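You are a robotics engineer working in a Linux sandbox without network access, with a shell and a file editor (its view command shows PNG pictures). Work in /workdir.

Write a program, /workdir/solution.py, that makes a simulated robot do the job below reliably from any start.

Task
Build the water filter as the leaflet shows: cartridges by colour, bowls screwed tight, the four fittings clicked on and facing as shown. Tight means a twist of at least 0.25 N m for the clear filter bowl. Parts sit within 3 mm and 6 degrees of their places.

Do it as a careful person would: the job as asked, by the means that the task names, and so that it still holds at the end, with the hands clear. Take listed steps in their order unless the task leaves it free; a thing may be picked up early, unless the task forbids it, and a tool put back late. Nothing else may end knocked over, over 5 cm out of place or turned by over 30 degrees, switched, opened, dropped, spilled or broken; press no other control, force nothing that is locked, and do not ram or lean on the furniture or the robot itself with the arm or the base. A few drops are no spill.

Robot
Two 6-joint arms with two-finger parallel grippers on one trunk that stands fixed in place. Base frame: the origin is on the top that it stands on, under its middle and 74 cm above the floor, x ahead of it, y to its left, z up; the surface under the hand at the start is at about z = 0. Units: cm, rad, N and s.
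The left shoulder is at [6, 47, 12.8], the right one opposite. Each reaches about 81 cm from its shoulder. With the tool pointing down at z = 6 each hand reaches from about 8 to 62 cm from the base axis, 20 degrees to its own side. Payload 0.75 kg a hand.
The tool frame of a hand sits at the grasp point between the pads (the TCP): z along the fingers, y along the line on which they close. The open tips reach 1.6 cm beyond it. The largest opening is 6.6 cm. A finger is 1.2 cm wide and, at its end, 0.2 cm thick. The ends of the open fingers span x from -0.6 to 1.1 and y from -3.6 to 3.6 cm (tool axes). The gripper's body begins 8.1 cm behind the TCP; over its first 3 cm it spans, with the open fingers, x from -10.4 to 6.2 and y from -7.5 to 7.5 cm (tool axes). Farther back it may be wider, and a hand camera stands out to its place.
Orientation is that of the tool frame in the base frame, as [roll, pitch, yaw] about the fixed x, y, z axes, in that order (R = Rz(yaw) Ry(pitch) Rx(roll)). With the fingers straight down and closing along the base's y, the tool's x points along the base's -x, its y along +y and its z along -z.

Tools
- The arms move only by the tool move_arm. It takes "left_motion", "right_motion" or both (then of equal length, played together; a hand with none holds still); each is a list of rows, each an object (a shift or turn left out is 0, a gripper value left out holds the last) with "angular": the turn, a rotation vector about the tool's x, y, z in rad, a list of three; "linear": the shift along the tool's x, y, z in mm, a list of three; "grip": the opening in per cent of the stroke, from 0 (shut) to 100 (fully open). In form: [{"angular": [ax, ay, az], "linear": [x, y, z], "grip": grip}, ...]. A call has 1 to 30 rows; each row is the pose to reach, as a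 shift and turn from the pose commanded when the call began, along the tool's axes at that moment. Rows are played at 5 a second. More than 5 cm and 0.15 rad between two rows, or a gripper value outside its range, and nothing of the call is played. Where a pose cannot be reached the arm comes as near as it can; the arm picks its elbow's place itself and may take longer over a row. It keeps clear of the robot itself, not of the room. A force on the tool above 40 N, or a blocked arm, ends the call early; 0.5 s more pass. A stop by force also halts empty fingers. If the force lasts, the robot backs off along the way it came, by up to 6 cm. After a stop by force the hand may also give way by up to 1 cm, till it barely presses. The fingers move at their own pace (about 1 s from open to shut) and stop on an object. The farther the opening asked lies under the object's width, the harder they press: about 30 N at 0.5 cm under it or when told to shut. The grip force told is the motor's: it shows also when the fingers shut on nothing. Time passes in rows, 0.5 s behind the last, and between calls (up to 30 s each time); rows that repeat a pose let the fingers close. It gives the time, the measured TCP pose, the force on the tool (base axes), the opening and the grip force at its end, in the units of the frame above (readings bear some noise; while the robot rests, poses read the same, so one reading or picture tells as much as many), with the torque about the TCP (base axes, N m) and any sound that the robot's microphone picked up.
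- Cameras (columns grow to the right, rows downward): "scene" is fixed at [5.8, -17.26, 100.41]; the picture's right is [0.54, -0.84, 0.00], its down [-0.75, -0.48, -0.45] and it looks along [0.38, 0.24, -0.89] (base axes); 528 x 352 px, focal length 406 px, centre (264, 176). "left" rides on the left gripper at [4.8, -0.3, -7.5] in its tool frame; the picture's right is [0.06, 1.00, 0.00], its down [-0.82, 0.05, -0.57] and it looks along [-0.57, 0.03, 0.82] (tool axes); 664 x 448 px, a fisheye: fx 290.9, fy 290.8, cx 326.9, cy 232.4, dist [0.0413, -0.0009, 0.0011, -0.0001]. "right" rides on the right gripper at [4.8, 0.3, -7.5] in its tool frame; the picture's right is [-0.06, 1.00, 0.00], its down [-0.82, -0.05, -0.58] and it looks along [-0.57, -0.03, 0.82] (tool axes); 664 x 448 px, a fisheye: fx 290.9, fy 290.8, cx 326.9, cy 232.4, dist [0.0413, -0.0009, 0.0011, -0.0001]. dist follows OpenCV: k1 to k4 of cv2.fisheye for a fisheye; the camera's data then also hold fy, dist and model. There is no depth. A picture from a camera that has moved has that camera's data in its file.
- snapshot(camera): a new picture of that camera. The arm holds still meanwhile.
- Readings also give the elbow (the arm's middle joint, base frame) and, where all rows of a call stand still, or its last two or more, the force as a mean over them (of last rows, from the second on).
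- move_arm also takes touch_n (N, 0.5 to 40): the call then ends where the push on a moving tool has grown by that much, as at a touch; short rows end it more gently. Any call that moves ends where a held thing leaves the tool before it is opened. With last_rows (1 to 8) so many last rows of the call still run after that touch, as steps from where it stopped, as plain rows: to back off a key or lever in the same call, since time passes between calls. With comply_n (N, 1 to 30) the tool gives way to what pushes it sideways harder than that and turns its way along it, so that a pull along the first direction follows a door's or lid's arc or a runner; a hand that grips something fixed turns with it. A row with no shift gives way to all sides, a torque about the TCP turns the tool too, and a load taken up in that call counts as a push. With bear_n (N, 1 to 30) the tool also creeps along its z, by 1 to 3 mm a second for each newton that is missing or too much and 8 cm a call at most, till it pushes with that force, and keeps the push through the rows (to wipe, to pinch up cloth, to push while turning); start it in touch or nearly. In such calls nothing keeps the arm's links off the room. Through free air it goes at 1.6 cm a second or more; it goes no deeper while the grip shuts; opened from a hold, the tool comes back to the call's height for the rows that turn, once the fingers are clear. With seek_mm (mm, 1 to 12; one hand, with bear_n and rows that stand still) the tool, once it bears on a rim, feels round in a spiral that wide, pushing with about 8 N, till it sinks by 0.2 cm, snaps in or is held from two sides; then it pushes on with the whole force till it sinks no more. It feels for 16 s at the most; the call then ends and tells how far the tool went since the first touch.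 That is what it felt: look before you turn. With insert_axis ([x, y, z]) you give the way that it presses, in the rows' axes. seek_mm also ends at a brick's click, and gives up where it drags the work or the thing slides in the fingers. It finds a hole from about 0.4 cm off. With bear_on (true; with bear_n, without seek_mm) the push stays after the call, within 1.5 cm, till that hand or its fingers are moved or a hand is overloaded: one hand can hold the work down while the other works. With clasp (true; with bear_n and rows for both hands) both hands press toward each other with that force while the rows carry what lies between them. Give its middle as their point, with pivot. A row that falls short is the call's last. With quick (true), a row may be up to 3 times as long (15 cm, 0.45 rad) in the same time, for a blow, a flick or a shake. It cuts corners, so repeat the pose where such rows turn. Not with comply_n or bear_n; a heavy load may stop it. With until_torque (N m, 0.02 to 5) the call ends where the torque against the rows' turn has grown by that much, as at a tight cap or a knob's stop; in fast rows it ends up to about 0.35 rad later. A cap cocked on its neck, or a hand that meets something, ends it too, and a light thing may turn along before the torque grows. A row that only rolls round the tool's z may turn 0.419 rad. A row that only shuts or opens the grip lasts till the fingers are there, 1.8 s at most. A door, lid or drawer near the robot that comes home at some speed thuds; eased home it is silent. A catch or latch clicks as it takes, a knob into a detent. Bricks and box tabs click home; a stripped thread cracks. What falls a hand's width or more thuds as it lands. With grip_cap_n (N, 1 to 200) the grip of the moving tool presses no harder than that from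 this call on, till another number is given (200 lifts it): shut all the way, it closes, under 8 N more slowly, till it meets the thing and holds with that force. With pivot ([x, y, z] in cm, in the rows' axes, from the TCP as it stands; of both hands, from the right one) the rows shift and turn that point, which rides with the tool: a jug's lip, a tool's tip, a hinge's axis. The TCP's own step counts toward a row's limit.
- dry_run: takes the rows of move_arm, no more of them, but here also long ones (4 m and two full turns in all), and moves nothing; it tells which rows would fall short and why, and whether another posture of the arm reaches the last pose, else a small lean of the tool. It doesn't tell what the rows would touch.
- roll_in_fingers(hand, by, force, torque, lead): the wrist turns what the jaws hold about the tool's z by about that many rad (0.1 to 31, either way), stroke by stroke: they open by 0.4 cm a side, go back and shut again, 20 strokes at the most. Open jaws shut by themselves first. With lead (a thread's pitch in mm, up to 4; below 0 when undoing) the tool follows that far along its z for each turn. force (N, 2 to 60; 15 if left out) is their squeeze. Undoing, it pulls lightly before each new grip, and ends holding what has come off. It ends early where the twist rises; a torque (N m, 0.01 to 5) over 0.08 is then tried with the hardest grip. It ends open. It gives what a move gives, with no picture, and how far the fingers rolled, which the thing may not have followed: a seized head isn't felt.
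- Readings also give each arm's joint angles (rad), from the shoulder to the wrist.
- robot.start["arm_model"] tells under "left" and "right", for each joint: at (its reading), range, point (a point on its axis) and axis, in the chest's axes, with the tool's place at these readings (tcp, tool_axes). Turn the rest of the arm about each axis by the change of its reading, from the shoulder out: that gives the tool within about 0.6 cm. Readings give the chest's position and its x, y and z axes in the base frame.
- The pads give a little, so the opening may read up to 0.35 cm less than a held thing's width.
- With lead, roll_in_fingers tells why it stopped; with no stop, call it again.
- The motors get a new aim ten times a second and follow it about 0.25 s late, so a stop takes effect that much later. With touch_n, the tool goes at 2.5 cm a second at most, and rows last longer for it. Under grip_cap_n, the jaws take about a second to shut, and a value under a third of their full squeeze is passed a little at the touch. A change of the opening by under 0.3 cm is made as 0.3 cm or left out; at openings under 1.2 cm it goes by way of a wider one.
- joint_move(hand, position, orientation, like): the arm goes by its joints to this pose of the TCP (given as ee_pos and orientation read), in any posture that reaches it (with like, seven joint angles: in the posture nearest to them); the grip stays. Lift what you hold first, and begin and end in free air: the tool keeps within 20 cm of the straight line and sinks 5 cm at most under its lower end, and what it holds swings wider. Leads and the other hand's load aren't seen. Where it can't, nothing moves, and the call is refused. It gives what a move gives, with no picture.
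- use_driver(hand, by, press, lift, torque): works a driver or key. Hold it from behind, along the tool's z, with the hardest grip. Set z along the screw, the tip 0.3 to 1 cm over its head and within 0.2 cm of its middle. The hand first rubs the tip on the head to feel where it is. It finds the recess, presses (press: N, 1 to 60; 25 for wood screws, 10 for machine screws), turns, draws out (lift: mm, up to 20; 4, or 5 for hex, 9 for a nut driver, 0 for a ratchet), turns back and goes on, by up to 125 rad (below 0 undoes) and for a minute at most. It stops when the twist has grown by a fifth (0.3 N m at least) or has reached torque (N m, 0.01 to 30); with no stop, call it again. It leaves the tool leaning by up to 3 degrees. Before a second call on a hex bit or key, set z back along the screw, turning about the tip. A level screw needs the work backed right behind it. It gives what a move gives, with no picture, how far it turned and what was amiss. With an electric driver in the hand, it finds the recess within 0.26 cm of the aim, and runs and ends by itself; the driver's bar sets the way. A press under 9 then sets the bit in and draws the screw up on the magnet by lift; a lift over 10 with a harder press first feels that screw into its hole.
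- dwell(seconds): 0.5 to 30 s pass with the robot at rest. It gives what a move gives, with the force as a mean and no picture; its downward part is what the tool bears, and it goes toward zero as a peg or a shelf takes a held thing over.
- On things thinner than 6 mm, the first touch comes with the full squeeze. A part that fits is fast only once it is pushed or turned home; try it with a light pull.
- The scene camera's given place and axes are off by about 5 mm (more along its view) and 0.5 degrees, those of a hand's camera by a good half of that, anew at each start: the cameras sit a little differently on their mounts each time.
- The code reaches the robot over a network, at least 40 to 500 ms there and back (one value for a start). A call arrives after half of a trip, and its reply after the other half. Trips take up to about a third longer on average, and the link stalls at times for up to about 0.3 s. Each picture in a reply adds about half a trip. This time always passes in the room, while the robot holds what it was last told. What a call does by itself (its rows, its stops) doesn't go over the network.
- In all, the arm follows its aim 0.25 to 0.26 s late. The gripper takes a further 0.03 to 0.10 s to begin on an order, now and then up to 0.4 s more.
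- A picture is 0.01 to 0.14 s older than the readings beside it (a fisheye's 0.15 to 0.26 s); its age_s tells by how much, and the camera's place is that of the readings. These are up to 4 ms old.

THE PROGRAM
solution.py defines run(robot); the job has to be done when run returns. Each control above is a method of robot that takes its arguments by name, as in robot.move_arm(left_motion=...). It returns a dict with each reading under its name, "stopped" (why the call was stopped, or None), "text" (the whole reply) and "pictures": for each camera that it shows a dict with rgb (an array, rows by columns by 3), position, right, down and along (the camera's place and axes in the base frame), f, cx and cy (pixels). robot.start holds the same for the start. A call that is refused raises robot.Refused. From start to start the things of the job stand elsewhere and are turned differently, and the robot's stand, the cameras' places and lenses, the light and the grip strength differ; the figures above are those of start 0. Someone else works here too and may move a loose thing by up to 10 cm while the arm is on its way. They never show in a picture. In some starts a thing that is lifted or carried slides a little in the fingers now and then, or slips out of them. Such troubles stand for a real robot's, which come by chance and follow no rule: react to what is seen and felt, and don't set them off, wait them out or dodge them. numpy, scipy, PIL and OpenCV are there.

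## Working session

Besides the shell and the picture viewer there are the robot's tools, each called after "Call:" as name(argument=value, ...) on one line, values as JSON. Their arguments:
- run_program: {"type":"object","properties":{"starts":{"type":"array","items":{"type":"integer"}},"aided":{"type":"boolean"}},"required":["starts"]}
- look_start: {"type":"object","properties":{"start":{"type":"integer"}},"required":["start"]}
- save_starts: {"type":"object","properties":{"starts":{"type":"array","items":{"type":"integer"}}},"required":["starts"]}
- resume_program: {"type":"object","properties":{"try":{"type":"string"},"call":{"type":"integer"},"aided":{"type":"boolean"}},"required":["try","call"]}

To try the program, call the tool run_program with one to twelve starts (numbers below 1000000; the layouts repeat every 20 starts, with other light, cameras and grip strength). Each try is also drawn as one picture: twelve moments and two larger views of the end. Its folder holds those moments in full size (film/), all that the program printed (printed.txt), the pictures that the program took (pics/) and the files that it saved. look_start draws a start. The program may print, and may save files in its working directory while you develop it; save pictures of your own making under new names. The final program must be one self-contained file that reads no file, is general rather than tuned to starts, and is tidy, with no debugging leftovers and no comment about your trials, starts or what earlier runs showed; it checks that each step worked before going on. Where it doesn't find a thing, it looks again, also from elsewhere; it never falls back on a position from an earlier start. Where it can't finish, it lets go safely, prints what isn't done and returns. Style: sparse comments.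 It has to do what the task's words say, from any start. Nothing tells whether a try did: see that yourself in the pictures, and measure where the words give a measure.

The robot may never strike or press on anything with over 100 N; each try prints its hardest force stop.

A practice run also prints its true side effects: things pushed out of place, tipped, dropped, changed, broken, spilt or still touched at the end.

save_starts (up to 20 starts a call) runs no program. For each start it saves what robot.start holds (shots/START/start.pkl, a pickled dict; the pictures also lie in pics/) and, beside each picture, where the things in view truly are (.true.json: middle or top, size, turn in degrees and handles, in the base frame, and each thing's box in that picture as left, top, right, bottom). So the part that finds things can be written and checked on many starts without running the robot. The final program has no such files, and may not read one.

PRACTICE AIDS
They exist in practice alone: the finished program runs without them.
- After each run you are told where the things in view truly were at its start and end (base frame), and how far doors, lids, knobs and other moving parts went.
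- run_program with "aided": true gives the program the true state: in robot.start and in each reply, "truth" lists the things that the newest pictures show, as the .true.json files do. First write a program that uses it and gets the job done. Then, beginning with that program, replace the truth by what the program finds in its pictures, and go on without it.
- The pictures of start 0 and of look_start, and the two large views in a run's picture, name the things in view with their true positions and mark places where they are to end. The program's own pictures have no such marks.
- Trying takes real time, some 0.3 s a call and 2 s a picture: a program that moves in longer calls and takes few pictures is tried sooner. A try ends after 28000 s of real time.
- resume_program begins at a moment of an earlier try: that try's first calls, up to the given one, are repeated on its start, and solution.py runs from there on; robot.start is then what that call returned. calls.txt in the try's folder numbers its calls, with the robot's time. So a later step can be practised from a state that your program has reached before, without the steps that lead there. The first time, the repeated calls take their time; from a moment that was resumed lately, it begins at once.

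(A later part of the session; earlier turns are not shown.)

```bash
cd /workdir; cat src/i_job.py src/c_parts.py
```

```text
SHIFTS = ((0, 0), (0, 0), (-0.2, 0), (0.2, 0), (0, 0.2), (0, -0.2), (-0.4, 0), (0.4, 0))
SEATED = np.array([0.15, 0.15, 0.3, 0.03, 0.03, 0.08])
TIGHT = 0.4


class Job(Hands):
    """Builds the filter."""

    def seatings(self, thing, seat):
        """The ways in which a part may sit on its seat; a ring may hang on the rim of its socket."""
        return perches(self.base() @ seat, 0.68, 0.26) if thing.kind is RING else [self.base() @ seat]

    def review(self, arm, thing, seat):
        """Looks how a part that was let go sits on its seat, and takes the hand off it."""
        def seen():
            view = self.look(arm)
            thing.place(self.base() @ seat, SEATED)
            return self.see(view, thing, 0.05, self.seatings(thing, seat))

        near = thing.kind is not SPOUT and seen()
        self.leave(arm, thing)
        if not (near or seen()):
            raise Trouble(f'the {thing.kind.name} is not seen on its seat')

    def insert(self, arm, goal):
        """Pushes the held part onto its seat. Where it stops on the rim, it is tried again a little to one side."""
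        kind = arm.held.kind
        for shift in SHIFTS:
            aim = frame((*shift, 0)) @ goal
            self.align(arm, aim, kind.mouth + 0.5, 0.05)
            arm.move(self.centred(arm, aim, kind.mouth - 0.6), step=0.4, free=False)
            if kind is PLUG or self.offset(arm, goal)[2] < kind.mouth - 0.3:
                self.watch(arm)
                for force in kind.pushes:
                    height = self.offset(arm, goal)[2] - (0.9 if force < 10 else 0.4)
                    arm.press(self.centred(arm, aim, max(0, height)), force)
                    self.watch(arm)
                    if self.offset(arm, goal)[2] < 0.12 and force >= 20:
                        break
                if self.offset(arm, goal)[2] < 0.5:
                    return
            arm.move(self.centred(arm, aim, kind.mouth + 0.6), step=0.5, free=False)
        raise Trouble(f'the {kind.name} would not go on')

    def place(self, arm, goal):
        kind = arm.held.kind
        self.travel(arm, self.centred(arm, goal, kind.mouth + 1.3))
        if kind is RING:
            self.align(arm, goal, kind.mouth + 0.5, 0.05)
        elif kind is BOWL:
            self.align(arm, goal, kind.mouth + 0.3, 0.15)
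            arm.move(self.centred(arm, goal, 2.1), step=1.0)
            self.align(arm, goal, 1.6, 0.05)
            for force in (2, 6):
                arm.press(self.centred(arm, goal, 0.5), force)
                self.watch(arm)
        else:
            self.insert(arm, goal)
        self.review(arm, self.release(arm), goal)

    def touch(self, thing, point, opening, yaw=0.0):
        """Brings fingertips over a point in the base's frame; gives the arm and its pose for a shift and turn at that point."""
        grip, posts, options = thing.kind.grips[0], self.posts(thing), []
        for side, lean in grip.ways[grip.seating]:
            R, edge = pointing(np.radians(side), np.radians(lean)), np.clip(lean / 5 + 1, -1, 1)
            tip = np.array([0.45 + 0.35 * edge, 0, 1.51 + 0.04 * edge])
            on = frame(point - R @ tip, R)
            options += [(self.strain(arm, self.base() @ on, opening, 3, posts) + abs(side) / 60 + abs(lean - grip.leans[0]) / 10
                         + norm(gap(arm.hand(), self.base() @ on)[:3]) / 30, arm, tip, on) for arm in self.arms]
        cost, arm, tip, on = min(options, key=SCORE)
        if cost == np.inf:
            raise Trouble(f'no hand can press on the {thing.kind.name}')

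        def touching(shift, yaw=yaw):
            return self.base() @ twist(np.r_[shift, 0, 0, yaw], point) @ on

        over = thing.kind.heights(thing.pose)[1] - MAT - point[2] + 1.2
        self.make_way(arm)
        arm.width = opening
        self.travel(arm, touching(over * Z))
        if thing.kind is SPOUT:
            self.look(arm)
            arm.settle(touching(over * Z), 0.15, tip, tries=2)
            arm.move(touching(0.9 * Z), step=0.8)
        self.look(arm)
        arm.settle(touching((0.45 if thing.kind is SPOUT else 0.9) * Z), 0.06, tip)
        return arm, touching

    def push_ring(self, thing, seat):
        """Pushes the high side of a ring down and off the rim of its socket."""
        T = inv(self.base()) @ thing.pose
        out = -unit(T[:3, 2] * [1, 1, 0] + 0.1 * (T - seat)[:3, 3] * [1, 1, 0])
        high = carry(T, 2.62 * unit(out @ T[:3, :3] * [1, 1, 0]) + 0.48 * Z)
        arm, touching = self.touch(thing, high - 0.08 * out, 0)
        arm.press(touching(0.25 * out - 0.7 * Z), 4)
        arm.move(touching(0.25 * out + 1.0 * Z), step=0.5, free=False)
        arm.grip(3)
        self.review(arm, thing, seat)

    def push_home(self, thing, seat):
        """Pushes on a part with the fingertips. The spout is held lightly meanwhile, turned to face as it should."""
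        kind, off = thing.kind, inv(self.base() @ seat) @ thing.pose
        height, opening = kind.pushed_at
        above = np.clip(off[2, 3], 0, 0.2) if kind is SPOUT else off[2, 3]
        arm, touching = self.touch(thing, carry(seat, (height + above) * Z), opening, np.radians(heading_of(off)) * (kind is SPOUT))
        if kind is SPOUT:
            arm.pinch()
            arm.move(touching(0.4 * Z, 0), free=False)
        for force in (14, 22, 30):
            arm.press(touching(min(0.1 - above, 0) * Z, 0), force)
            if arm.snapped:
                break
        if kind is not SPOUT:
            arm.move(touching(0.9 * Z), step=0.5, free=False)
        arm.grip(kind.grips[0].opening)
        self.review(arm, thing, seat)

    def sweep(self, thing, seat):
        """The arm and lean that can turn a bowl on its socket farthest, and the headings between which they can."""
        grip, posts, options = BOWL.grips[0], self.posts(thing), []
        for arm, lean in product(self.arms, grip.leans):
            run = []
            for heading in range(-140, 141, 5):
                easy = self.strain(arm, self.base() @ seat @ grip.hand(heading, lean), STROKE, 1.0, posts) < 4.5
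                run = run + [heading] if easy else []
                if len(run) > 6:
                    first, last = run[-1], run[-27:][0]
                    options.append((first - last - 1.5 * lean - abs(first + last) / 20, arm, lean, first, last))
        if not options:
            raise Trouble('no hand can turn the bowl')
        return max(options, key=SCORE)[1:]

    def stroke(self, arm, seat, degrees, step):
        """Turns the gripped bowl clockwise about its axis; tells whether its twist stopped the hand."""
        start, axis = arm.hand(), carry(self.base() @ seat, (0, 0, 0))
        angles = np.linspace(0, -np.radians(degrees), int(degrees / step) + 2)[1:]
        aims, _, _ = arm.course([twist(np.r_[0, 0, 0, 0, 0, a], axis) @ start for a in angles])
        arm.send([aim + arm.give(aim, 5) for aim in aims + aims[-1:]], until_torque=TIGHT)
        return 'torque' in arm.stopped

    def screw(self, thing, seat):
        """Turns a bowl till it resists, and then once more, slowly and with a new grip."""
        arm, lean, first, last = self.sweep(thing, seat)

        def around(heading, height=0.3):
            return raised(self.base() @ seat, height) @ BOWL.grips[0].hand(heading, lean)

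        self.make_way(arm)
        arm.width = STROKE
        self.travel(arm, self.within_reach(arm, around(first, 4.7)))
        self.look(arm)
        arm.settle(self.within_reach(arm, around(first, 4.7)), 0.15, tries=2)
        arm.move(around(first), step=0.8)
        idle, resists = 0.27, False
        for _ in range(int(1500 / (first - last)) + 3):
            arm.grip(0)
            if abs(arm.opening - 5.3) > 0.45:
                raise Trouble('the fingers missed the bowl')
            slowly = resists
            resists = self.stroke(arm, seat, 10, 0.5 if slowly else 5) or arm.torque[2] > idle + 0.3
            tight = slowly and resists
            if not resists:
                idle = min(idle, arm.torque[2])
                resists = self.stroke(arm, seat, first - last - 10, 5)
            arm.relax()
            arm.grip(STROKE)
            if tight:
                break
            self.look(arm)
            arm.regain()
            now = heading_of(inv(self.base()) @ arm.hand())
            arm.follow([around(h) for h in np.linspace(now, first, int(abs(first - now) / 7) + 2)])
        self.review(arm, thing, seat)
        thing.fast = tight and (inv(self.base() @ seat) @ thing.pose)[2, 3] < 0.25

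    def advance(self, thing, seat):
        """Does what a part needs next, going by how it lies; tells when it needs nothing more."""
        kind, off = thing.kind, inv(self.base() @ seat) @ thing.pose
        beside, height, tilt, turned = norm(off[:2, 3]), off[2, 3], tilt_of(off), abs(heading_of(off)) * kind.faces
        if kind.faces and beside < 0.8:
            thing.fast = self.left.snapped or self.right.snapped
        if thing.fast or kind is not BOWL and not kind.faces and beside < 0.3 and abs(height) < 0.2 and tilt < 5:
            return True
        if kind is RING and beside < 0.9 and abs(height) < 1.8:
            self.push_ring(thing, seat)
        elif beside < 0.8 and abs(height) < (1.0 if kind is BOWL else kind.mouth - 0.4) and tilt < 10 and turned < (15 if kind is SPOUT else 2.7):
            (self.screw if kind is BOWL else self.push_home)(thing, seat)
        else:
            take = self.plan(thing, seat)
            if not take:
                raise Trouble(f'no hand can take the {kind.name} to its place')
            self.pick(thing, take)
            (self.place if norm(gap(take.goal, seat)[:3]) < 0.1 else self.set_down)(take.arm, take.goal)
        return False

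    def fit(self, kind, seat):
        parts = [t for t in self.things if t.kind is kind and t.seat is None]
        if not parts:
            raise Trouble(f'no {kind.name} was found')
        thing = min(parts, key=lambda t: norm(t.pose[:2, 3] - self.base()[:2, 3]))
        self.left.snapped = self.right.snapped = False
        for _ in range(20):
            try:
                if thing.lost:
                    self.free_hands()
                    if not self.refind(thing, self.seatings(thing, seat)):
                        break
                if self.advance(thing, seat):
                    return self.fix(thing, seat)
            except Trouble as trouble:
                print(f'Trying again: {trouble}.')
                thing.lost = True
        raise Trouble(f'the {kind.name} could not be fitted')

    def to_do(self):
        return [step for step in STEPS if not any(thing.seat is step[1] for thing in self.things)]

    def finish(self):
        with suppress(Trouble):
            self.free_hands()
        for arm in self.arms:
            with suppress(Trouble):
                self.park(arm)
        for kind, _, place in self.to_do():
            print(f'Not done: the {kind.name} on {place}.')


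def run(robot):
    job = Job(robot)
    try:
        job.prepare()
        for kind, seat, _ in job.to_do():
            job.fit(kind, seat)
    except Trouble as trouble:
        print(f'Stopped: {trouble}.')
    job.finish()
class Grip:
    """Where a part is taken: the pads close on `width` at `point`, and the tips go `dip` beyond it.

    The hand comes from one of the `sides`. With one of the `leans` it can take the part straight to its seat;
    the `spare` ones serve to move it about on the mat.
    """

    def __init__(self, point, width, dip, sides=range(-180, 180, 10), leans=range(0, 51, 5), spare=range(-130, 131, 10), wall=0.0):
        self.point, self.width, self.dip, self.leans = np.array(point, float), width, dip, leans
        self.wall = wall  # how far to the side of the point the pads close
        self.opening = min(STROKE, width + (1.3 if wall else 1.8))
        self.pieces, self.play = None, np.array([1, 0.4, 1, 0.12, 0.3, 0.12])  # how it shows and shifts in the fingers
        self.ways = np.array(list(product(sides, sorted({*leans, *spare}))))
        self.poses, self.seating = np.array([self.hand(*way) for way in self.ways]), np.isin(self.ways[:, 1], leans)

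    def hand(self, side, lean):
        """The hand's pose in the part's frame."""
        R, slant = pointing(np.radians(side), np.radians(lean)), np.radians(min(abs(lean), 50))
        depth = max(1.55 - (self.dip - 0.5 * np.sin(slant)) / np.cos(slant), 0.3)
        return frame(self.point - R @ [0.25 + 0.13 * depth, -self.wall, depth], R)


class Kind:
    """A sort of part. Its frame stands under its middle, with x away from the robot when it is fitted."""

    def __init__(self, name, pieces, posts, grips=(), ups=(Z,), rest=frame(), stand=(), mouth=1.3,
                 faces=False, reversible=False, squeeze=200, pushes=(6,), pushed_at=None, clarity=0.55):
        self.name, self.pieces, self.grips, self.faces, self.reversible = name, pieces, grips, faces, reversible
        self.posts = np.array(posts, float)  # upright cylinders round it: x, y, radius, top
        self.stand = np.array(stand, float).reshape(-1, 4)  # the same for what it rests on in the kit
        self.rest = rest  # how it stands in the kit
        self.ups = unit(np.array(ups, float))  # the directions that can point up when it has fallen
        self.mouth = mouth  # how high over its seat it meets what takes it
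        self.squeeze, self.pushes = squeeze, pushes  # the forces with which it is held and pushed on
        self.clarity = clarity  # the share of its outline that has to be seen
        self.points = np.vstack([piece.points for piece in pieces])
        self.middle = (self.points.min(0) + self.points.max(0)) / 2
        self.top = self.points[:, 2].max()
        self.pushed_at = pushed_at or (self.top, 0)  # the height and the opening at which fingertips push it home
        self.sidelong = pieces  # how it shows when it doesn't stand under the hand

    def looks(self, T):
        return self.pieces if T[2, 2] > 0.5 else self.sidelong

    def heights(self, T):
        z = carry(T, self.points)[:, 2]
        return z.min(), z.max()

    def laid(self, R, spot):
        """Its pose when it is turned by R and touches down with its middle over a spot."""
        return frame(spot - R @ self.middle * [1, 1, 0] - Z * self.heights(frame(R=R))[0], R)

    def righted(self, T, before):
        """Of a part that is alike at both ends: the pose with its top up, or else with its foot nearer to where it was."""
        poses = [T] + [T @ twist(np.r_[0, 0, 0, np.pi, 0, 0], self.middle)] * self.reversible
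        return min(poses, key=lambda T: norm((T - before)[:2, 3]) - 5 * T[2, 2])

    def falls(self):
        """The ways in which it can lie."""
        for up in self.ups:
            R = turn(unit(np.cross(up, Z) + 1e-6 * Y) * np.arccos(up[2]))
            count = 1 if abs(up[2]) == 1 and not self.faces else 18
            yield from (turn(Z * 2 * np.pi * k / count) @ R for k in range(count))


def cartridge(colour, name):
    return Kind(name + ' cartridge', [
        lathe([(1.84, 0), (1.84, 0.62)], 'white', weight=0.3),
        lathe([(1.8, 0.62), (1.8, 7.2)], colour),
        lathe([(1.84, 7.2), (1.84, 7.8)], 'white'),
        lathe([(0.6, 7.8), (0.6, 7.81)], 'dark'),
    ], [(0, 0, 1.85, 7.8)], [Grip((0, 0, 6.2), 3.62, 1.5), Grip((0, 0, 3), 3.62, 1.5, leans=(), spare=ACROSS)], (Z, X),
        mouth=1.9, reversible=True, pushes=(6, 12, 20, 28), pushed_at=(7.8, 2.0))


STROKE = 6.6
CIRCLE = np.array([[np.cos(a), np.sin(a), 0] for a in np.linspace(0, 2 * np.pi, 49)])
ARCH = CIRCLE[:25, [0, 2, 1]]
NECK = np.vstack([2.2 * Z, 2.3 * ARCH[:13] + [-2.3, 0, 8.4], 1.5 * ARCH[12:] + [-3.73, 0, 9.2], [-5.23, 0, 8]])
PEG = [(0, 0, 0.45, 1.3)]
FRONT, FLANK, ANY_LEAN = (0, 180), (-90, 90), sorted(range(-50, 51, 5), key=abs)
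ACROSS = (-110, -90, -70, 70, 90, 110)
FOOT = Grip((0, 0, 0.8), 1.96, 0.9, range(-180, 180, 30), (), (-130, -110, -90, 90, 110, 130))

RING = Kind('seal ring', [
    Tube(2.62 * CIRCLE + 0.24 * Z, 0.24, 'red'),
], [(0, 0, 2.9, 0.5)], [Grip((0, 0, 0.24), 0.48, 0.7, spare=range(-50, 0, 10), wall=2.62)], rest=frame(0.74 * Z),
    mouth=1.45, reversible=True, squeeze=10, stand=[(x, y, 0.3, 0.74) for x in np.linspace(-2.8, 2.8, 12) for y in (-0.8, 0.8)])
CARTRIDGES = {'yellow': cartridge('yellow', 'yellow'), 'dark': cartridge('dark', 'black'), 'green': cartridge('green', 'green')}
PLUG = Kind('end plug', [
    lathe([(0.45, 0), (0.55, 0.2), (0.55, 1.04)], 'blue', weight=0.3),
    lathe([(1.49, 1.04), (1.49, 1.32), (1.41, 1.4)], 'blue'),
    lathe([(0.79, 1.4), (0.79, 2.3), (0.69, 2.4)], 'blue'),
], [(0, 0, 1.5, 2.4)], [Grip((0, 0, 2.0), 1.58, 0.5), Grip((0, 0, 1.2), 2.98, 0.8, leans=())],
    (Z, (0.74, 0, 0.67), (0.82, 0, -0.57), -Z), frame(0.1 * Z), [(0, 0, 1, 1.14)], 1.1, pushes=(6, 12, 20, 28))
BOWL = Kind('bowl', [
    lathe([(2.9, 0), (2.9, 2.0)], 'band', sides=48),
    lathe([(2.75, 2.0), (2.7, 9.03), (2.4, 9.51), (1.7, 9.72)], 'glass', sides=48),
], [(0, 0, 2.9, 9.6)], [Grip((0, 0, 8.0), 5.4, 1.3, leans=range(0, 36, 5)), Grip((0, 0, 4), 5.4, 1.3, leans=(), spare=ACROSS)],
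    (Z, X, -Z), mouth=9.5)
ELBOW = Kind('inlet elbow', [
    lathe([(0.98, 0), (0.98, 2.92), (0.7, 3.2)], 'grey'),
    lathe([(0.8, 0), (0.8, 2.6)], 'grey', 2.4 * Z, Y),
    lathe([(0.64, 2.6), (0.64, 2.9)], 'blue', 2.4 * Z, Y),
], [(0, 0, 1, 3.2), (0, 2.0, 0.9, 3.2)], [Grip((0, 0.8, 2.4), 3.6, 1.2, FRONT, ANY_LEAN), FOOT],
    (Z, X, -X), stand=PEG, faces=True)
GAUGE = Kind('gauge', [
    lathe([(0.98, 0), (0.98, 2.1)], 'dark'),
    lathe([(1.56, 0.81), (1.69, 0.68), (1.69, -0.66), (1.56, -0.79)], 'dark', 3.7 * Z, X),
    lathe([(1.49, -0.79), (1.49, -0.84)], 'white', 3.7 * Z, X),
], [(0, 0.8, 1, 5.4), (0, -0.8, 1, 5.4)],
    [Grip((0, 0, 3.7), 3.38, 1.2, FRONT, ANY_LEAN), Grip((0, 0, 3.7), 1.65, 1.2, FLANK, ()), FOOT],
    (Z, X, -X, (0, 1, 0.2), (0, -1, 0.2)), stand=PEG, faces=True)
LEVER = Kind('lever', [
    lathe([(0.975, 0), (0.975, 2.14)], 'red'),
    block((-3.4, -0.49, 2.0), (0.9, 0.49, 3.0), 'red', 0.29),
], [(0, 0, 1, 3), (-2.4, 0, 1, 3)],
    [Grip((0, 0, 1.5), 1.95, 1.0, FRONT, ANY_LEAN), Grip((-1.22, 0, 2.5), 4.33, 0.8, FLANK, ()), FOOT],
    (Z, (0.14, 1, 0), (0.14, -1, 0), -Z), stand=PEG, faces=True)
SPOUT = Kind('spout', [
    lathe([(0.98, 0), (0.98, 2.1)]),
    lathe([(0.91, 2.1), (0.91, 2.2)], 'mirror', weight=3),  # its shoulder mirrors the gripper or a lamp
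    Tube(NECK, 0.41, 'chrome'),
], [(0, 0, 1, 11.2), (-2.6, 0, 1, 11.2), (-5.2, 0, 1, 11.2)],
    [Grip((-0.25, 0, 3.75), 0.94, 1.3, (180,), (-5, -10, -15), ()),
     Grip((0, 0, 4.5), 0.94, 0.8, FLANK, (-50, -45, 45, 50), [*range(-130, -30, 10), *range(40, 131, 10)]), FOOT],
    ((0.05, 1, -0.045), (0.05, -1, -0.045)), frame(0.1 * Z, turn((0.005, -0.097, -0.015))), PEG,
    faces=True, pushes=(3,), pushed_at=(2.2, 2.7), clarity=0.45)
SPOUT.sidelong = [lathe([(0.98, 0), (0.98, 2.1)], 'chrome'), Tube(NECK, 0.36, 'chrome')]
SPOUT.grips[0].pieces = [*SPOUT.pieces[:2], Tube(NECK, 0.47, None)]
SPOUT.grips[0].play = np.array([1, 0.15, 0.3, 0.01, 0.01, 0.01])

SLAB = 2.6
SOCKETS = [np.array([2.4, y, SLAB]) for y in (8.6, 0, -8.6)]
PINS = {kind: np.array([-4.41, y, SLAB]) for kind, y in ((ELBOW, 11.6), (GAUGE, 4.3), (LEVER, -4.3), (SPOUT, -11.6))}
BASE = Kind('base', [
    block((-6.4, -13.8, 0.25), (6.4, 13.8, SLAB), 'white', 0.35, 0.5),
    *[block(s + [-5.007, -1.293, -0.01], s + [-3.313, 1.293, 0.01], c) for s, c in zip(SOCKETS, CARTRIDGES)],
    *[lathe([(0.487, 0), (0.487, 1.08), (0.365, 1.29)], 'yellow', p) for p in PINS.values()],
    *[lathe([(2.3, 0), (2.3, 1.4)], 'white', s, weight=0) for s in SOCKETS],
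    *[lathe([(1.94, 1.415), (1.94, 1.425)], 'dark', s, weight=0.4) for s in SOCKETS],
], [(x, y, 3.4, SLAB) for x in (-3.5, 3.5) for y in np.linspace(-11, 11, 6)]
    + [(*s[:2], 2.3, SLAB + 1.9) for s in SOCKETS] + [(*p[:2], 0.5, SLAB + 1.3) for p in PINS.values()])

STEPS = [
    *[(RING, frame(SOCKETS[k]), f'socket {k + 1}') for k in (2, 1, 0)],
    *[(list(CARTRIDGES.values())[k], frame(SOCKETS[k]), f'socket {k + 1}') for k in (2, 1, 0)],
    *[(PLUG, frame(SOCKETS[k] + 6.82 * Z), f'cartridge {k + 1}') for k in (2, 1, 0)],
    *[(BOWL, frame(SOCKETS[k] + 0.4 * Z), f'socket {k + 1}') for k in (0, 1, 2)],
    *[(kind, frame(PINS[kind]), 'its pin') for kind in (GAUGE, ELBOW, LEVER, SPOUT)],
]

FINGER = [
    (np.array([[0.945, 0.03, 1.552], [0.915, 0.18, 1.5], [-0.049, -0.007, 1.465], [1.692, 2.073, -2.5],
               [-1.47, 0.381, -2.5], [2.0, 0.15, -2.5], [-1.17, 1.2, -2.5]]), 'dark'),
    (np.array([[2.3, 0.1, -2.2], [2.0, 2.2, -2.2], [-1.5, 0.25, -2.2], [3.4, 0.1, -5.2], [-2.8, 0.55, -5.4],
               [3.4, 2.6, -5.2], [2.2, 2.6, -8], [-2.8, 0.55, -8], [-2.8, 2.6, -8], [2.2, 0.5, -8]]), None),
]
TIP = np.array([(x, y, z) for y in (0, 0.25) for x, z in ((0.95, 1.55), (0.6, 1.52), (0.3, 1.5), (-0.05, 1.47), (1.05, 1.15),
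                                                          (-0.2, 1.07), (1.15, 0.75), (-0.35, 0.67), (1.35, 0), (-0.6, 0))])
SHANK = np.vstack([FINGER[0][0][3:], FINGER[1][0]])
HOUSING = np.array([(x, y, -8.1) for x in (-2.2, 2.2) for y in np.linspace(-7.5, 7.5, 9)]
                   + [(x, y, z) for x, z in ((6.2, -8.3), (5.2, -7.2)) for y in (-1, 1)]
                   + [(x, y, z) for x, z in ((-10.4, -12), (-8.8, -10.5), (-6, -11), (-3.5, -9.3), (2.6, -12), (2.6, -16))
                      for y in (-2.4, 0, 2.4)] + [(x, y, z) for x in (-3.5, 3.5) for y in (-3.5, 3.5) for z in (-20, -24)])


def fingers(opening):
    return [Solid((points + Y * opening / 2) * [1, side, 1], colour) for side in (1, -1) for points, colour in FINGER]
```

```bash
cd /workdir; ls runs/039_start23/pics | sed -n 1,400p | grep png | tr '\n' ' ' | cut -c1-3000; echo; sed -n 540,640p runs/039_start23/calls.txt | tr '\n' ';'; cat dev/harness.py
```

```text
000_left.png 000_right.png 000_scene.png 006_scene.png 009_left.png 011_left.png 014_left.png 016_left.png 019_left.png 023_left.png 025_left.png 028_left.png 030_left.png 034_right.png 037_right.png 039_right.png 042_right.png 046_right.png 049_right.png 051_right.png 054_right.png 059_left.png 063_left.png 071_left.png 075_left.png 082_left.png 086_left.png 093_left.png 095_left.png 100_left.png 104_left.png 107_left.png 113_left.png 119_left.png 121_left.png 126_left.png 130_left.png 136_left.png 141_left.png 145_left.png 148_left.png 154_left.png 158_left.png 163_left.png 167_left.png 169_left.png 172_left.png 174_left.png 176_left.png 182_left.png 184_left.png 191_left.png 195_left.png 198_left.png 202_left.png 204_left.png 206_left.png 209_left.png 211_left.png 215_left.png 217_left.png 224_left.png 227_left.png 230_left.png 234_left.png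 237_left.png 239_left.png 241_left.png 243_left.png 248_left.png 252_left.png 257_left.png 260_left.png 267_left.png 269_left.png 271_left.png 273_left.png 275_left.png 281_left.png 283_left.png 289_left.png 292_left.png 295_left.png 301_left.png 303_left.png 305_left.png 307_left.png 309_left.png 315_left.png 317_left.png 322_left.png 325_left.png 329_left.png 334_left.png 337_left.png 339_left.png 341_left.png 343_left.png 348_right.png 350_right.png 356_right.png 359_right.png 362_right.png 366_right.png 369_right.png 375_right.png 377_right.png 379_right.png 385_left.png 395_left.png 402_left.png 410_left.png 417_left.png 425_left.png 432_left.png 440_left.png 447_left.png 454_left.png 460_right.png 464_right.png 466_right.png 469_right.png 471_right.png 480_right.png 482_right.png 490_right.png 492_right.png 499_right.png 501_right.png 510_right.png 512_right.png 515_right.png 517_right.png 527_right.png 529_right.png 534_right.png 538_right.png 545_right.png 547_right.png 556_right.png 558_right.png 565_right.png 567_right.png 572_right.png 574_right.png 581_right.png 583_right.png 588_right.png 592_right.png 599_right.png 601_right.png 610_right.png 612_right.png 616_right.png 619_right.png 629_right.png 631_right.png 635_right.png 640_right.png 647_right.png 652_right.png 656_right.png 668_right.png 670_right.png 673_right.png 677_right.png 685_right.png 686_right.png 688_right.png 690_right.png 698_right.png 704_right.png 707_right.png 710_right.png 714_right.png 718_right.png 720_right.png 723_right.png 727_right.png 732_right.png 738_right.png 742_right.png 747_right.png 753_right.png 757_right.png 765_right.png 769_right.png 773_right.png 779_right.png 784_right.png 788_right.png 797_right.png 800_right.png 803_right.png 806_right.png 808_right.png 814_right.png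 819_right.png 821_right.png 823_right.png 

540 1419.7 s move_arm;541 1422.3 s move_arm;542 1423.1 s joint_move;543 1429.8 s move_arm;544 1434.2 s move_arm;545 1434.3 s snapshot;546 1446.5 s move_arm;547 1446.5 s snapshot;548 1483.2 s move_arm;549 1489.7 s move_arm;550 1491.0 s move_arm;551 1492.6 s move_arm;552 1493.4 s joint_move;553 1500.0 s move_arm;554 1503.7 s move_arm;555 1503.7 s snapshot;556 1516.1 s move_arm;557 1516.2 s snapshot;558 1552.3 s move_arm;559 1558.9 s move_arm;560 1560.7 s move_arm;561 1560.8 s snapshot;562 1564.2 s move_arm;563 1564.2 s snapshot;564 1565.4 s joint_move;565 1566.2 s joint_move;566 1567.1 s joint_move;567 1568.3 s joint_move;568 1569.5 s move_arm;569 1572.1 s move_arm;570 1573.0 s joint_move;571 1579.6 s move_arm;572 1583.6 s move_arm;573 1583.7 s snapshot;574 1597.2 s move_arm;575 1597.3 s snapshot;576 1633.9 s move_arm;577 1640.5 s move_arm;578 1643.0 s move_arm;579 1643.1 s snapshot;580 1644.2 s joint_move;581 1645.0 s joint_move;582 1648.0 s move_arm;583 1648.1 s snapshot;584 1649.3 s joint_move;585 1650.1 s joint_move;586 1651.0 s joint_move;587 1651.8 s joint_move;588 1653.2 s move_arm;589 1655.2 s move_arm;590 1655.3 s snapshot;591 1658.8 s move_arm;592 1665.5 s move_arm;593 1672.1 s move_arm;594 1673.1 s move_arm;595 1673.2 s snapshot;596 1674.5 s joint_move;597 1675.3 s joint_move;598 1677.1 s move_arm;599 1677.3 s snapshot;600 1678.6 s joint_move;601 1679.4 s joint_move;602 1680.2 s joint_move;603 1681.0 s joint_move;604 1681.8 s joint_move;605 1683.9 s move_arm;606 1686.9 s move_arm;607 1688.3 s move_arm;608 1691.5 s move_arm;609 1692.4 s joint_move;610 1694.8 s move_arm;611 1694.9 s snapshot;612 1709.2 s move_arm;613 1709.3 s snapshot;614 1743.7 s move_arm;615 1743.8 s snapshot;616 1745.0 s joint_move;617 1745.9 s joint_move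;618 1750.3 s move_arm;619 1750.4 s snapshot;620 1751.6 s joint_move;621 1752.4 s joint_move;622 1753.3 s joint_move;623 1754.1 s joint_move;624 1755.0 s joint_move;625 1756.4 s move_arm;626 1758.4 s move_arm;627 1758.5 s snapshot;628 1759.1 s snapshot;629 1761.2 s move_arm;630 1761.3 s snapshot;631 1763.7 s move_arm;632 1763.8 s snapshot;633 1765.1 s joint_move;634 1766.0 s joint_move;635 1766.8 s joint_move;636 1767.6 s joint_move;637 1768.4 s joint_move;638 1770.4 s move_arm;639 1773.6 s move_arm;640 1773.7 s snapshot;import pickle, time, base64, zlib, traceback
np.set_printoptions(precision=2, suppress=True, linewidth=200)
class Spy:
    def __init__(s, robot, n=0):
        s.r, s.start, s.Refused, s.n, s.truth, s.out = robot, robot.start, robot.Refused, n, None, open('log.txt', 'w')
        s.clock = 0; s.snaps = 0
    def __getattr__(s, name):
        def f(**kw):
            t0 = time.time(); r = getattr(s.r, name)(**kw); s.n += 1; dt = f'[{time.time()-t0:.1f}s {r.get("clock", s.clock):.0f}]'
            s.clock = r.get('clock', s.clock)
            if r.get('truth'): s.truth = r['truth']
            opts = {k: v for k, v in kw.items() if 'motion' not in k and k not in ('like', 'position', 'orientation')}
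            side = kw.get('hand') or ('left' if 'left_motion' in kw else 'right')
            if name == 'snapshot': s.snaps += 1; log('  #', s.n, dt, 'snapshot', kw['camera'], s.snaps)
            else:
                extra = [l for l in r['text'].split('\n') if not l.startswith(('left_', 'right_', 'clock', 'chest', 'left joints', 'right joints'))]
                log('  #', s.n, dt, name, len(kw.get(side + '_motion', [])), opts or '', r.get(side + '_ee_pos'), 'F', r.get(side + '_wrist_force'), 'T', r.get(side + '_torque'), 'o', r.get(side + '_opening'), r.get(side + '_gripper_force'), r['stopped'] or '', ' | '.join(extra))
            return r
        return f
SPY = None
def log(*a):
    print(*a, file=SPY.out, flush=True)
def say(*a):
    log(*a); print(*a)
ALL = {k.name: k for k in KIT}
ARMF = ['q', 'aim', 'aim_known', 'bias', 'told_mount', 'mount', 'mount_share', 'width', 'hold', 'opening', 'looked_from', 'snapped', 'stopped', 'torque']
GRIPS = [g for k in KIT for g in k.grips]
def state(job):
    return dict(n=SPY.n, model={k: SPY.start[k] for k in ('arm_model', 'chest position', 'chest axes')}, x=job.x, doubt=job.doubt, stands=job.stands,
        things=[(t.kind.name, {k: v for k, v in vars(t).items() if k != 'kind'}) for t in job.things],
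        arms=[({k: getattr(a, k) for k in ARMF}, job.things.index(a.held) if a.held else None, GRIPS.index(a.grasp) if a.grasp else None) for a in job.arms])
def mark(job, tag):
    pickle.dump(state(job), open(f'ck_{tag}.pkl', 'wb')); log('CHECKPOINT', tag, SPY.n, 'clock', SPY.clock)
def restore(robot, s):
    job = Job.__new__(Job); job.robot = robot; job.things = []
    job.x, job.doubt, job.stands, job.landmarks = s['x'].copy(), s['doubt'].copy(), s['stands'], list(BASE.pieces)
    for name, d in s['things']:
        t = Thing(ALL[name], frame(), STANDING); vars(t).update(d); job.things.append(t)
        if t.seat is not None: job.fix(t, next(st[1] for st in STEPS if st[0] is t.kind and norm((st[1] - t.seat)[:3, 3]) < 1))
    job.arms = []
    for side, (d, h, g) in zip(('left', 'right'), s['arms']):
        a = Arm.__new__(Arm); vars(a).update(d); a.robot, a.side, a.sign = robot, side, 1 if side == 'left' else -1
        a.chain = Chain(s['model'], side); a.held = None if h is None else job.things[h]; a.grasp = None if g is None else GRIPS[g]
        a.x = job.x[job.share(side)]; job.arms.append(a)
    job.left, job.right = job.arms
    return job
RESUME = None
JOB = None
def begin(robot):
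    global SPY, JOB
    SPY = Spy(robot)
    if RESUME:
        s = pickle.loads(zlib.decompress(base64.b64decode(RESUME))); SPY.n = s['n']; SPY.start = {**robot.start, **s['model']}
        JOB = restore(SPY, s)
    else: JOB = Job(SPY)
    return JOB
_look = Arm.look
def look(self):
    v = _look(self); v.n = SPY.n; v.fits = []
    pickle.dump(dict(state=state(JOB), side=self.side, truth=SPY.truth, view={k: (x.astype(np.uint8) if k == 'rgb' else x) for k, x in vars(v).items() if k not in ('arm', 'fingers', 'slopes', 'fits', 'busy')}), open(f'view_{v.n:04d}.pkl', 'wb'))
    return v
Arm.look = look
_fit = Fit.__init__
def fit_init(self, view, pieces, *a, **k):
    _fit(self, view, pieces, *a, **k)
    name = next((kind.name for kind in [BASE, *KIT] if kind.pieces[0] is pieces[0]), 'fingers')
    if SPY: log('      fit', getattr(view, 'n', 0), name, f'{self.share:.2f} {self.count:.0f}', f'|x|={norm(self.x):.1f}', self.x if len(self.x) == 6 else '')
    if SPY and hasattr(view, 'fits') and len(self.good):
        view.fits.append((name, self.edges.pixels(self.place(self.x)), self.good)); pickle.dump(view.fits, open(f'fits_{view.n:04d}.pkl', 'wb'))
Fit.__init__ = fit_init
def truths(word=''):
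    T = SPY.truth or []
    T = T['things'] if isinstance(T, dict) else T
    return [(t['name'], t['centre'], t.get('yaw'), t.get('tilt')) for t in T if word in t['name']]
```

View /workdir/runs/039_start29/film.png

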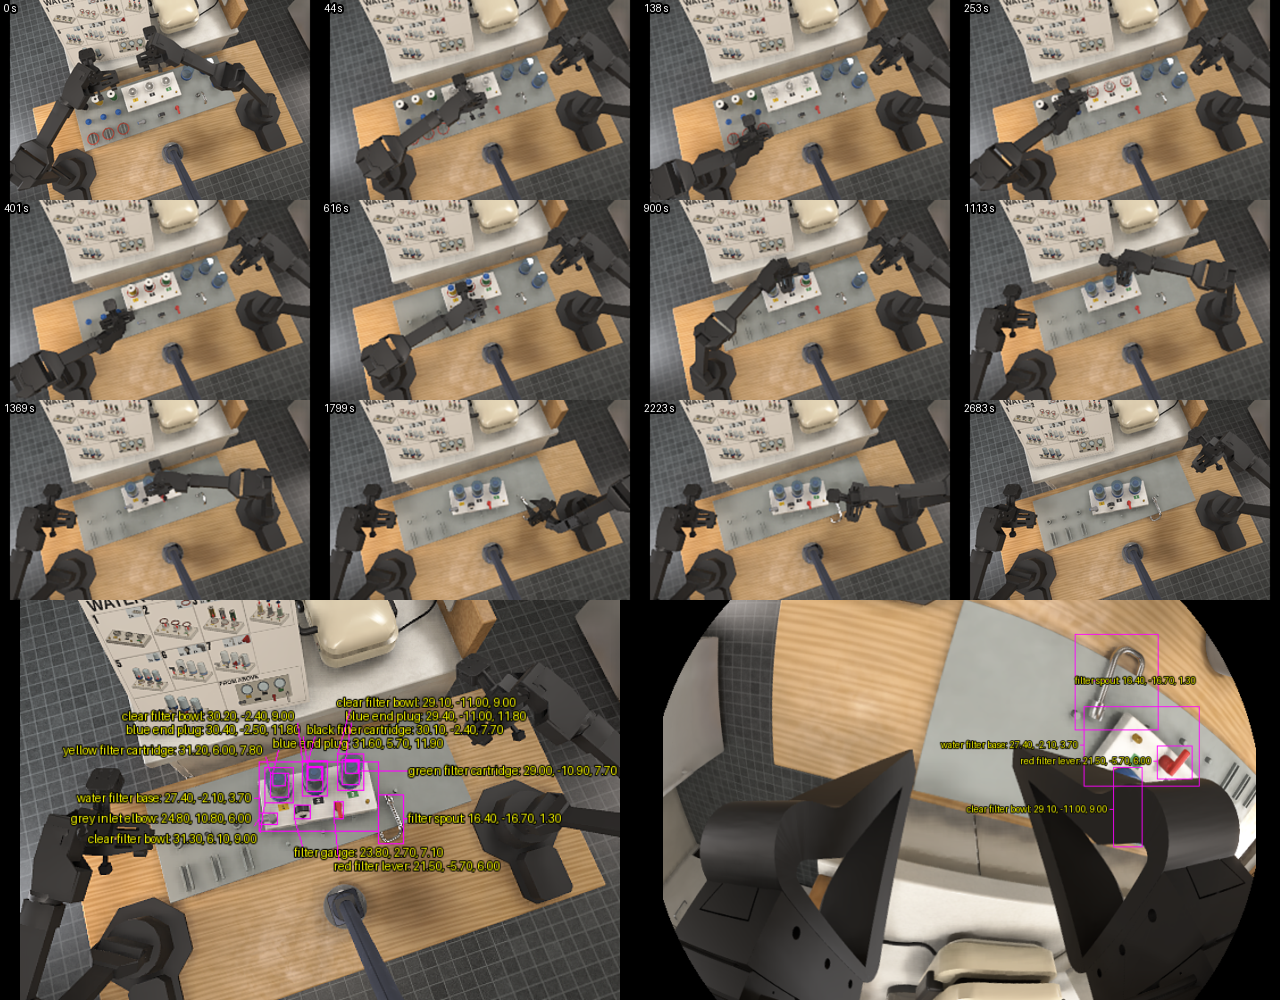

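```bash
cd /workdir; cat > dev/pm.py <<'E'
import sys, glob, cv2, numpy as np
run=sys.argv[1]; ns=[a for a in sys.argv[2:] if a.isdigit()]
s=float(next((a[2:] for a in sys.argv if a.startswith('s=')),0.6)); c=int(next((a[2:] for a in sys.argv if a.startswith('c=')),4))
ims=[]
for n in ns:
    f=glob.glob(f'runs/{run}/pics/{int(n):03d}_*.png')[0]; im=cv2.resize(cv2.imread(f),(int(664*s),int(448*s)),interpolation=cv2.INTER_AREA)
    cv2.putText(im,n,(4,16),0,0.6,(0,255,255),2); ims.append(im)
while len(ims)%c: ims.append(ims[0]*0)
cv2.imwrite('v/a.png',np.vstack([np.hstack(ims[i:i+c]) for i in range(0,len(ims),c)]))
E
python3 dev/pm.py 039_start23 460 464 466 469 471 480 482 490 492 499 501 510 512 515 517 527 s=0.55; cat runs/039_start23/pics/480_right.json; sed -n 450,530p runs/039_start23/calls.txt | tr '\n' ';'; ls runs/039_start29/pics | grep png | tail -150 | tr '\n' ' '
```

```text
{"position": [28.79, -27.51, 25.45], "right": [0.0869, 0.996, 0.0243], "down": [0.8297, -0.0859, 0.5515], "along": [0.5513, -0.0278, -0.8338], "f": 290.9, "cx": 326.9, "cy": 232.4, "fy": 290.8, "dist": [0.0413, -0.0009, 0.0011, -0.0001], "model": "fisheye", "age_s": 0.243}450 920.4 s move_arm;451 924.1 s move_arm;452 924.2 s snapshot;453 936.5 s move_arm;454 936.6 s snapshot;455 971.5 s move_arm;456 978.2 s move_arm;457 979.4 s move_arm;458 980.8 s move_arm;459 981.6 s joint_move;460 988.4 s move_arm;461 992.2 s move_arm;462 992.3 s snapshot;463 1005.1 s move_arm;464 1005.2 s snapshot;465 1039.6 s move_arm;466 1039.7 s snapshot;467 1043.0 s move_arm;468 1043.1 s snapshot;469 1044.2 s joint_move;470 1045.0 s joint_move;471 1045.8 s joint_move;472 1047.1 s joint_move;473 1048.3 s move_arm;474 1051.1 s move_arm;475 1051.9 s joint_move;476 1058.6 s move_arm;477 1062.8 s move_arm;478 1062.9 s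 snapshot;479 1075.2 s move_arm;480 1075.3 s snapshot;481 1110.5 s move_arm;482 1117.2 s move_arm;483 1119.6 s move_arm;484 1119.7 s snapshot;485 1120.7 s joint_move;486 1121.5 s joint_move;487 1124.6 s move_arm;488 1124.7 s snapshot;489 1126.1 s joint_move;490 1127.3 s move_arm;491 1130.1 s move_arm;492 1130.9 s joint_move;493 1137.6 s move_arm;494 1142.3 s move_arm;495 1142.4 s snapshot;496 1154.0 s move_arm;497 1154.1 s snapshot;498 1188.8 s move_arm;499 1195.5 s move_arm;500 1196.7 s move_arm;501 1198.4 s move_arm;502 1199.2 s joint_move;503 1205.8 s move_arm;504 1209.7 s move_arm;505 1209.8 s snapshot;506 1222.8 s move_arm;507 1222.9 s snapshot;508 1259.5 s move_arm;509 1266.2 s move_arm;510 1267.1 s joint_move;511 1273.8 s move_arm;512 1277.7 s move_arm;513 1277.8 s snapshot;514 1290.9 s move_arm;515 1291.0 s snapshot;516 1324.6 s move_arm;517 1331.2 s move_arm;518 1333.2 s move_arm;519 1333.3 s snapshot;520 1336.0 s move_arm;521 1336.1 s snapshot;522 1337.8 s joint_move;523 1339.0 s move_arm;524 1341.7 s move_arm;525 1342.5 s joint_move;526 1349.2 s move_arm;527 1353.2 s move_arm;528 1353.2 s snapshot;529 1366.4 s move_arm;530 1366.5 s snapshot;343_left.png 345_left.png 347_left.png 349_left.png 355_right.png 357_right.png 362_right.png 365_right.png 371_right.png 376_right.png 382_left.png 385_left.png 390_left.png 393_left.png 396_left.png 399_left.png 401_left.png 405_left.png 407_left.png 410_left.png 414_left.png 421_left.png 429_left.png 436_left.png 444_left.png 451_left.png 458_left.png 466_left.png 472_left.png 479_left.png 486_right.png 488_right.png 493_right.png 496_right.png 499_right.png 503_right.png 509_right.png 511_right.png 513_right.png 516_right.png 521_left.png 528_left.png 536_left.png 543_left.png 550_left.png 558_left.png 565_left.png 572_left.png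 579_left.png 587_left.png 593_right.png 595_right.png 600_right.png 603_right.png 606_right.png 608_right.png 614_right.png 616_right.png 618_right.png 622_right.png 631_right.png 638_right.png 646_right.png 653_right.png 660_right.png 668_right.png 675_right.png 682_right.png 689_right.png 696_left.png 698_left.png 704_left.png 707_left.png 711_left.png 715_left.png 717_left.png 719_left.png 722_left.png 728_left.png 732_left.png 734_left.png 739_left.png 742_left.png 747_left.png 749_left.png 751_left.png 753_left.png 756_left.png 762_left.png 767_right.png 769_right.png 775_right.png 778_right.png 782_right.png 784_right.png 786_right.png 788_right.png 792_right.png 798_right.png 803_right.png 807_right.png 812_right.png 815_right.png 820_right.png 827_right.png 833_right.png 839_right.png 843_right.png 850_right.png 853_right.png 858_right.png 864_right.png 872_right.png 880_right.png 882_right.png 884_right.png 887_right.png 889_right.png 893_right.png 895_right.png 898_right.png 903_right.png 908_right.png 911_right.png 913_right.png 917_right.png 921_right.png 923_right.png 926_right.png 930_right.png 935_right.png 938_right.png 940_right.png 942_right.png 946_right.png 948_right.png 951_right.png 953_right.png 958_right.png 960_right.png 963_right.png 967_right.png 969_right.png 972_right.png 976_right.png 981_right.png 983_right.png 985_right.png 989_right.png 998_right.png 
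```

View /workdir/v/a.png

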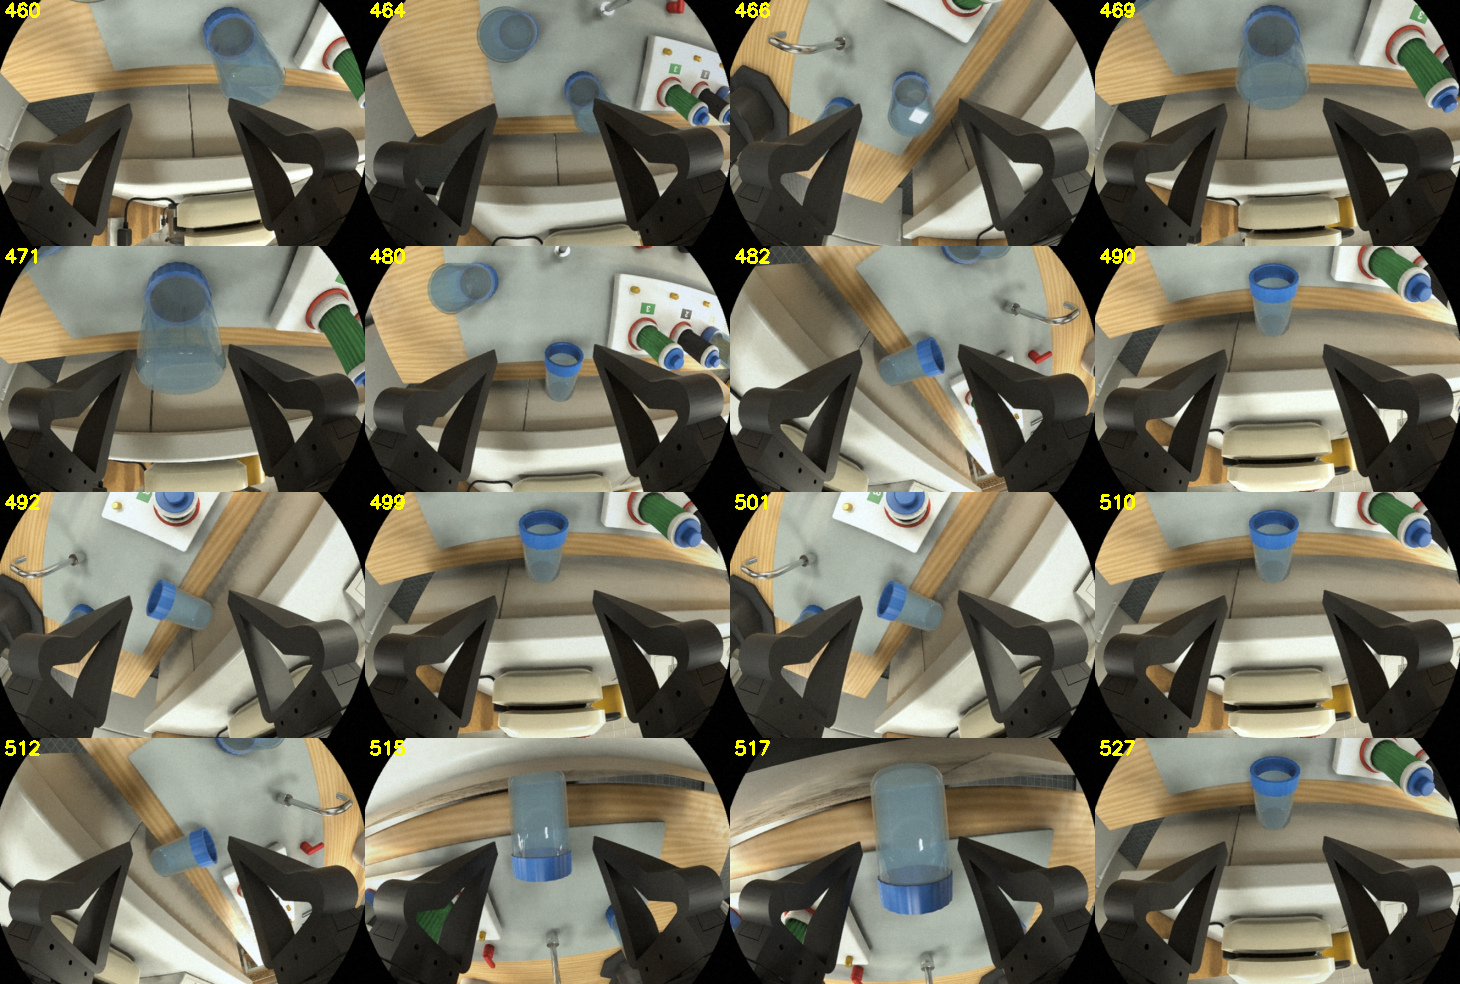

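```bash
cd /workdir; for d in runs/039_start2[0-9]; do stat -c '%y %n' $d/printed.txt $d/calls.txt $d | cut -c1-70; done | head -40; python3 dev/pm.py 039_start29 798 803 807 812 815 820 827 833 839 843 850 853 858 864 872 880 s=0.55
```

```text
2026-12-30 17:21:26.616088813 +0000 runs/039_start20/printed.txt
1970-01-01 00:00:00.000000000 +0000 runs/039_start20/calls.txt
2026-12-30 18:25:00.032797443 +0000 runs/039_start20
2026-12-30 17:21:26.280636585 +0000 runs/039_start21/printed.txt
1970-01-01 00:00:00.000000000 +0000 runs/039_start21/calls.txt
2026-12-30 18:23:37.900793978 +0000 runs/039_start21
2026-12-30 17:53:38.300718074 +0000 runs/039_start22/printed.txt
1970-01-01 00:00:00.000000000 +0000 runs/039_start22/calls.txt
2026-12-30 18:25:24.392798470 +0000 runs/039_start22
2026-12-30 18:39:29.140834100 +0000 runs/039_start23/printed.txt
1970-01-01 00:00:00.000000000 +0000 runs/039_start23/calls.txt
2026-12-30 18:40:20.804836279 +0000 runs/039_start23
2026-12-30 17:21:57.464637900 +0000 runs/039_start24/printed.txt
1970-01-01 00:00:00.000000000 +0000 runs/039_start24/calls.txt
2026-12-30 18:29:10.060807988 +0000 runs/039_start24
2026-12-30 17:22:24.718068431 +0000 runs/039_start25/printed.txt
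1970-01-01 00:00:00.000000000 +0000 runs/039_start25/calls.txt
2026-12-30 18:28:00.308805046 +0000 runs/039_start25
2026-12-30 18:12:47.288766537 +0000 runs/039_start26/printed.txt
1970-01-01 00:00:00.000000000 +0000 runs/039_start26/calls.txt
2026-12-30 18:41:04.104838106 +0000 runs/039_start26
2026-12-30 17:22:24.884917310 +0000 runs/039_start27/printed.txt
1970-01-01 00:00:00.000000000 +0000 runs/039_start27/calls.txt
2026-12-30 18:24:47.932796932 +0000 runs/039_start27
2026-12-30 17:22:25.885901856 +0000 runs/039_start28/printed.txt
1970-01-01 00:00:00.000000000 +0000 runs/039_start28/calls.txt
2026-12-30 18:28:46.140806980 +0000 runs/039_start28
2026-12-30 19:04:16.500896835 +0000 runs/039_start29/printed.txt
1970-01-01 00:00:00.000000000 +0000 runs/039_start29/calls.txt
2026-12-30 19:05:23.896899677 +0000 runs/039_start29
```

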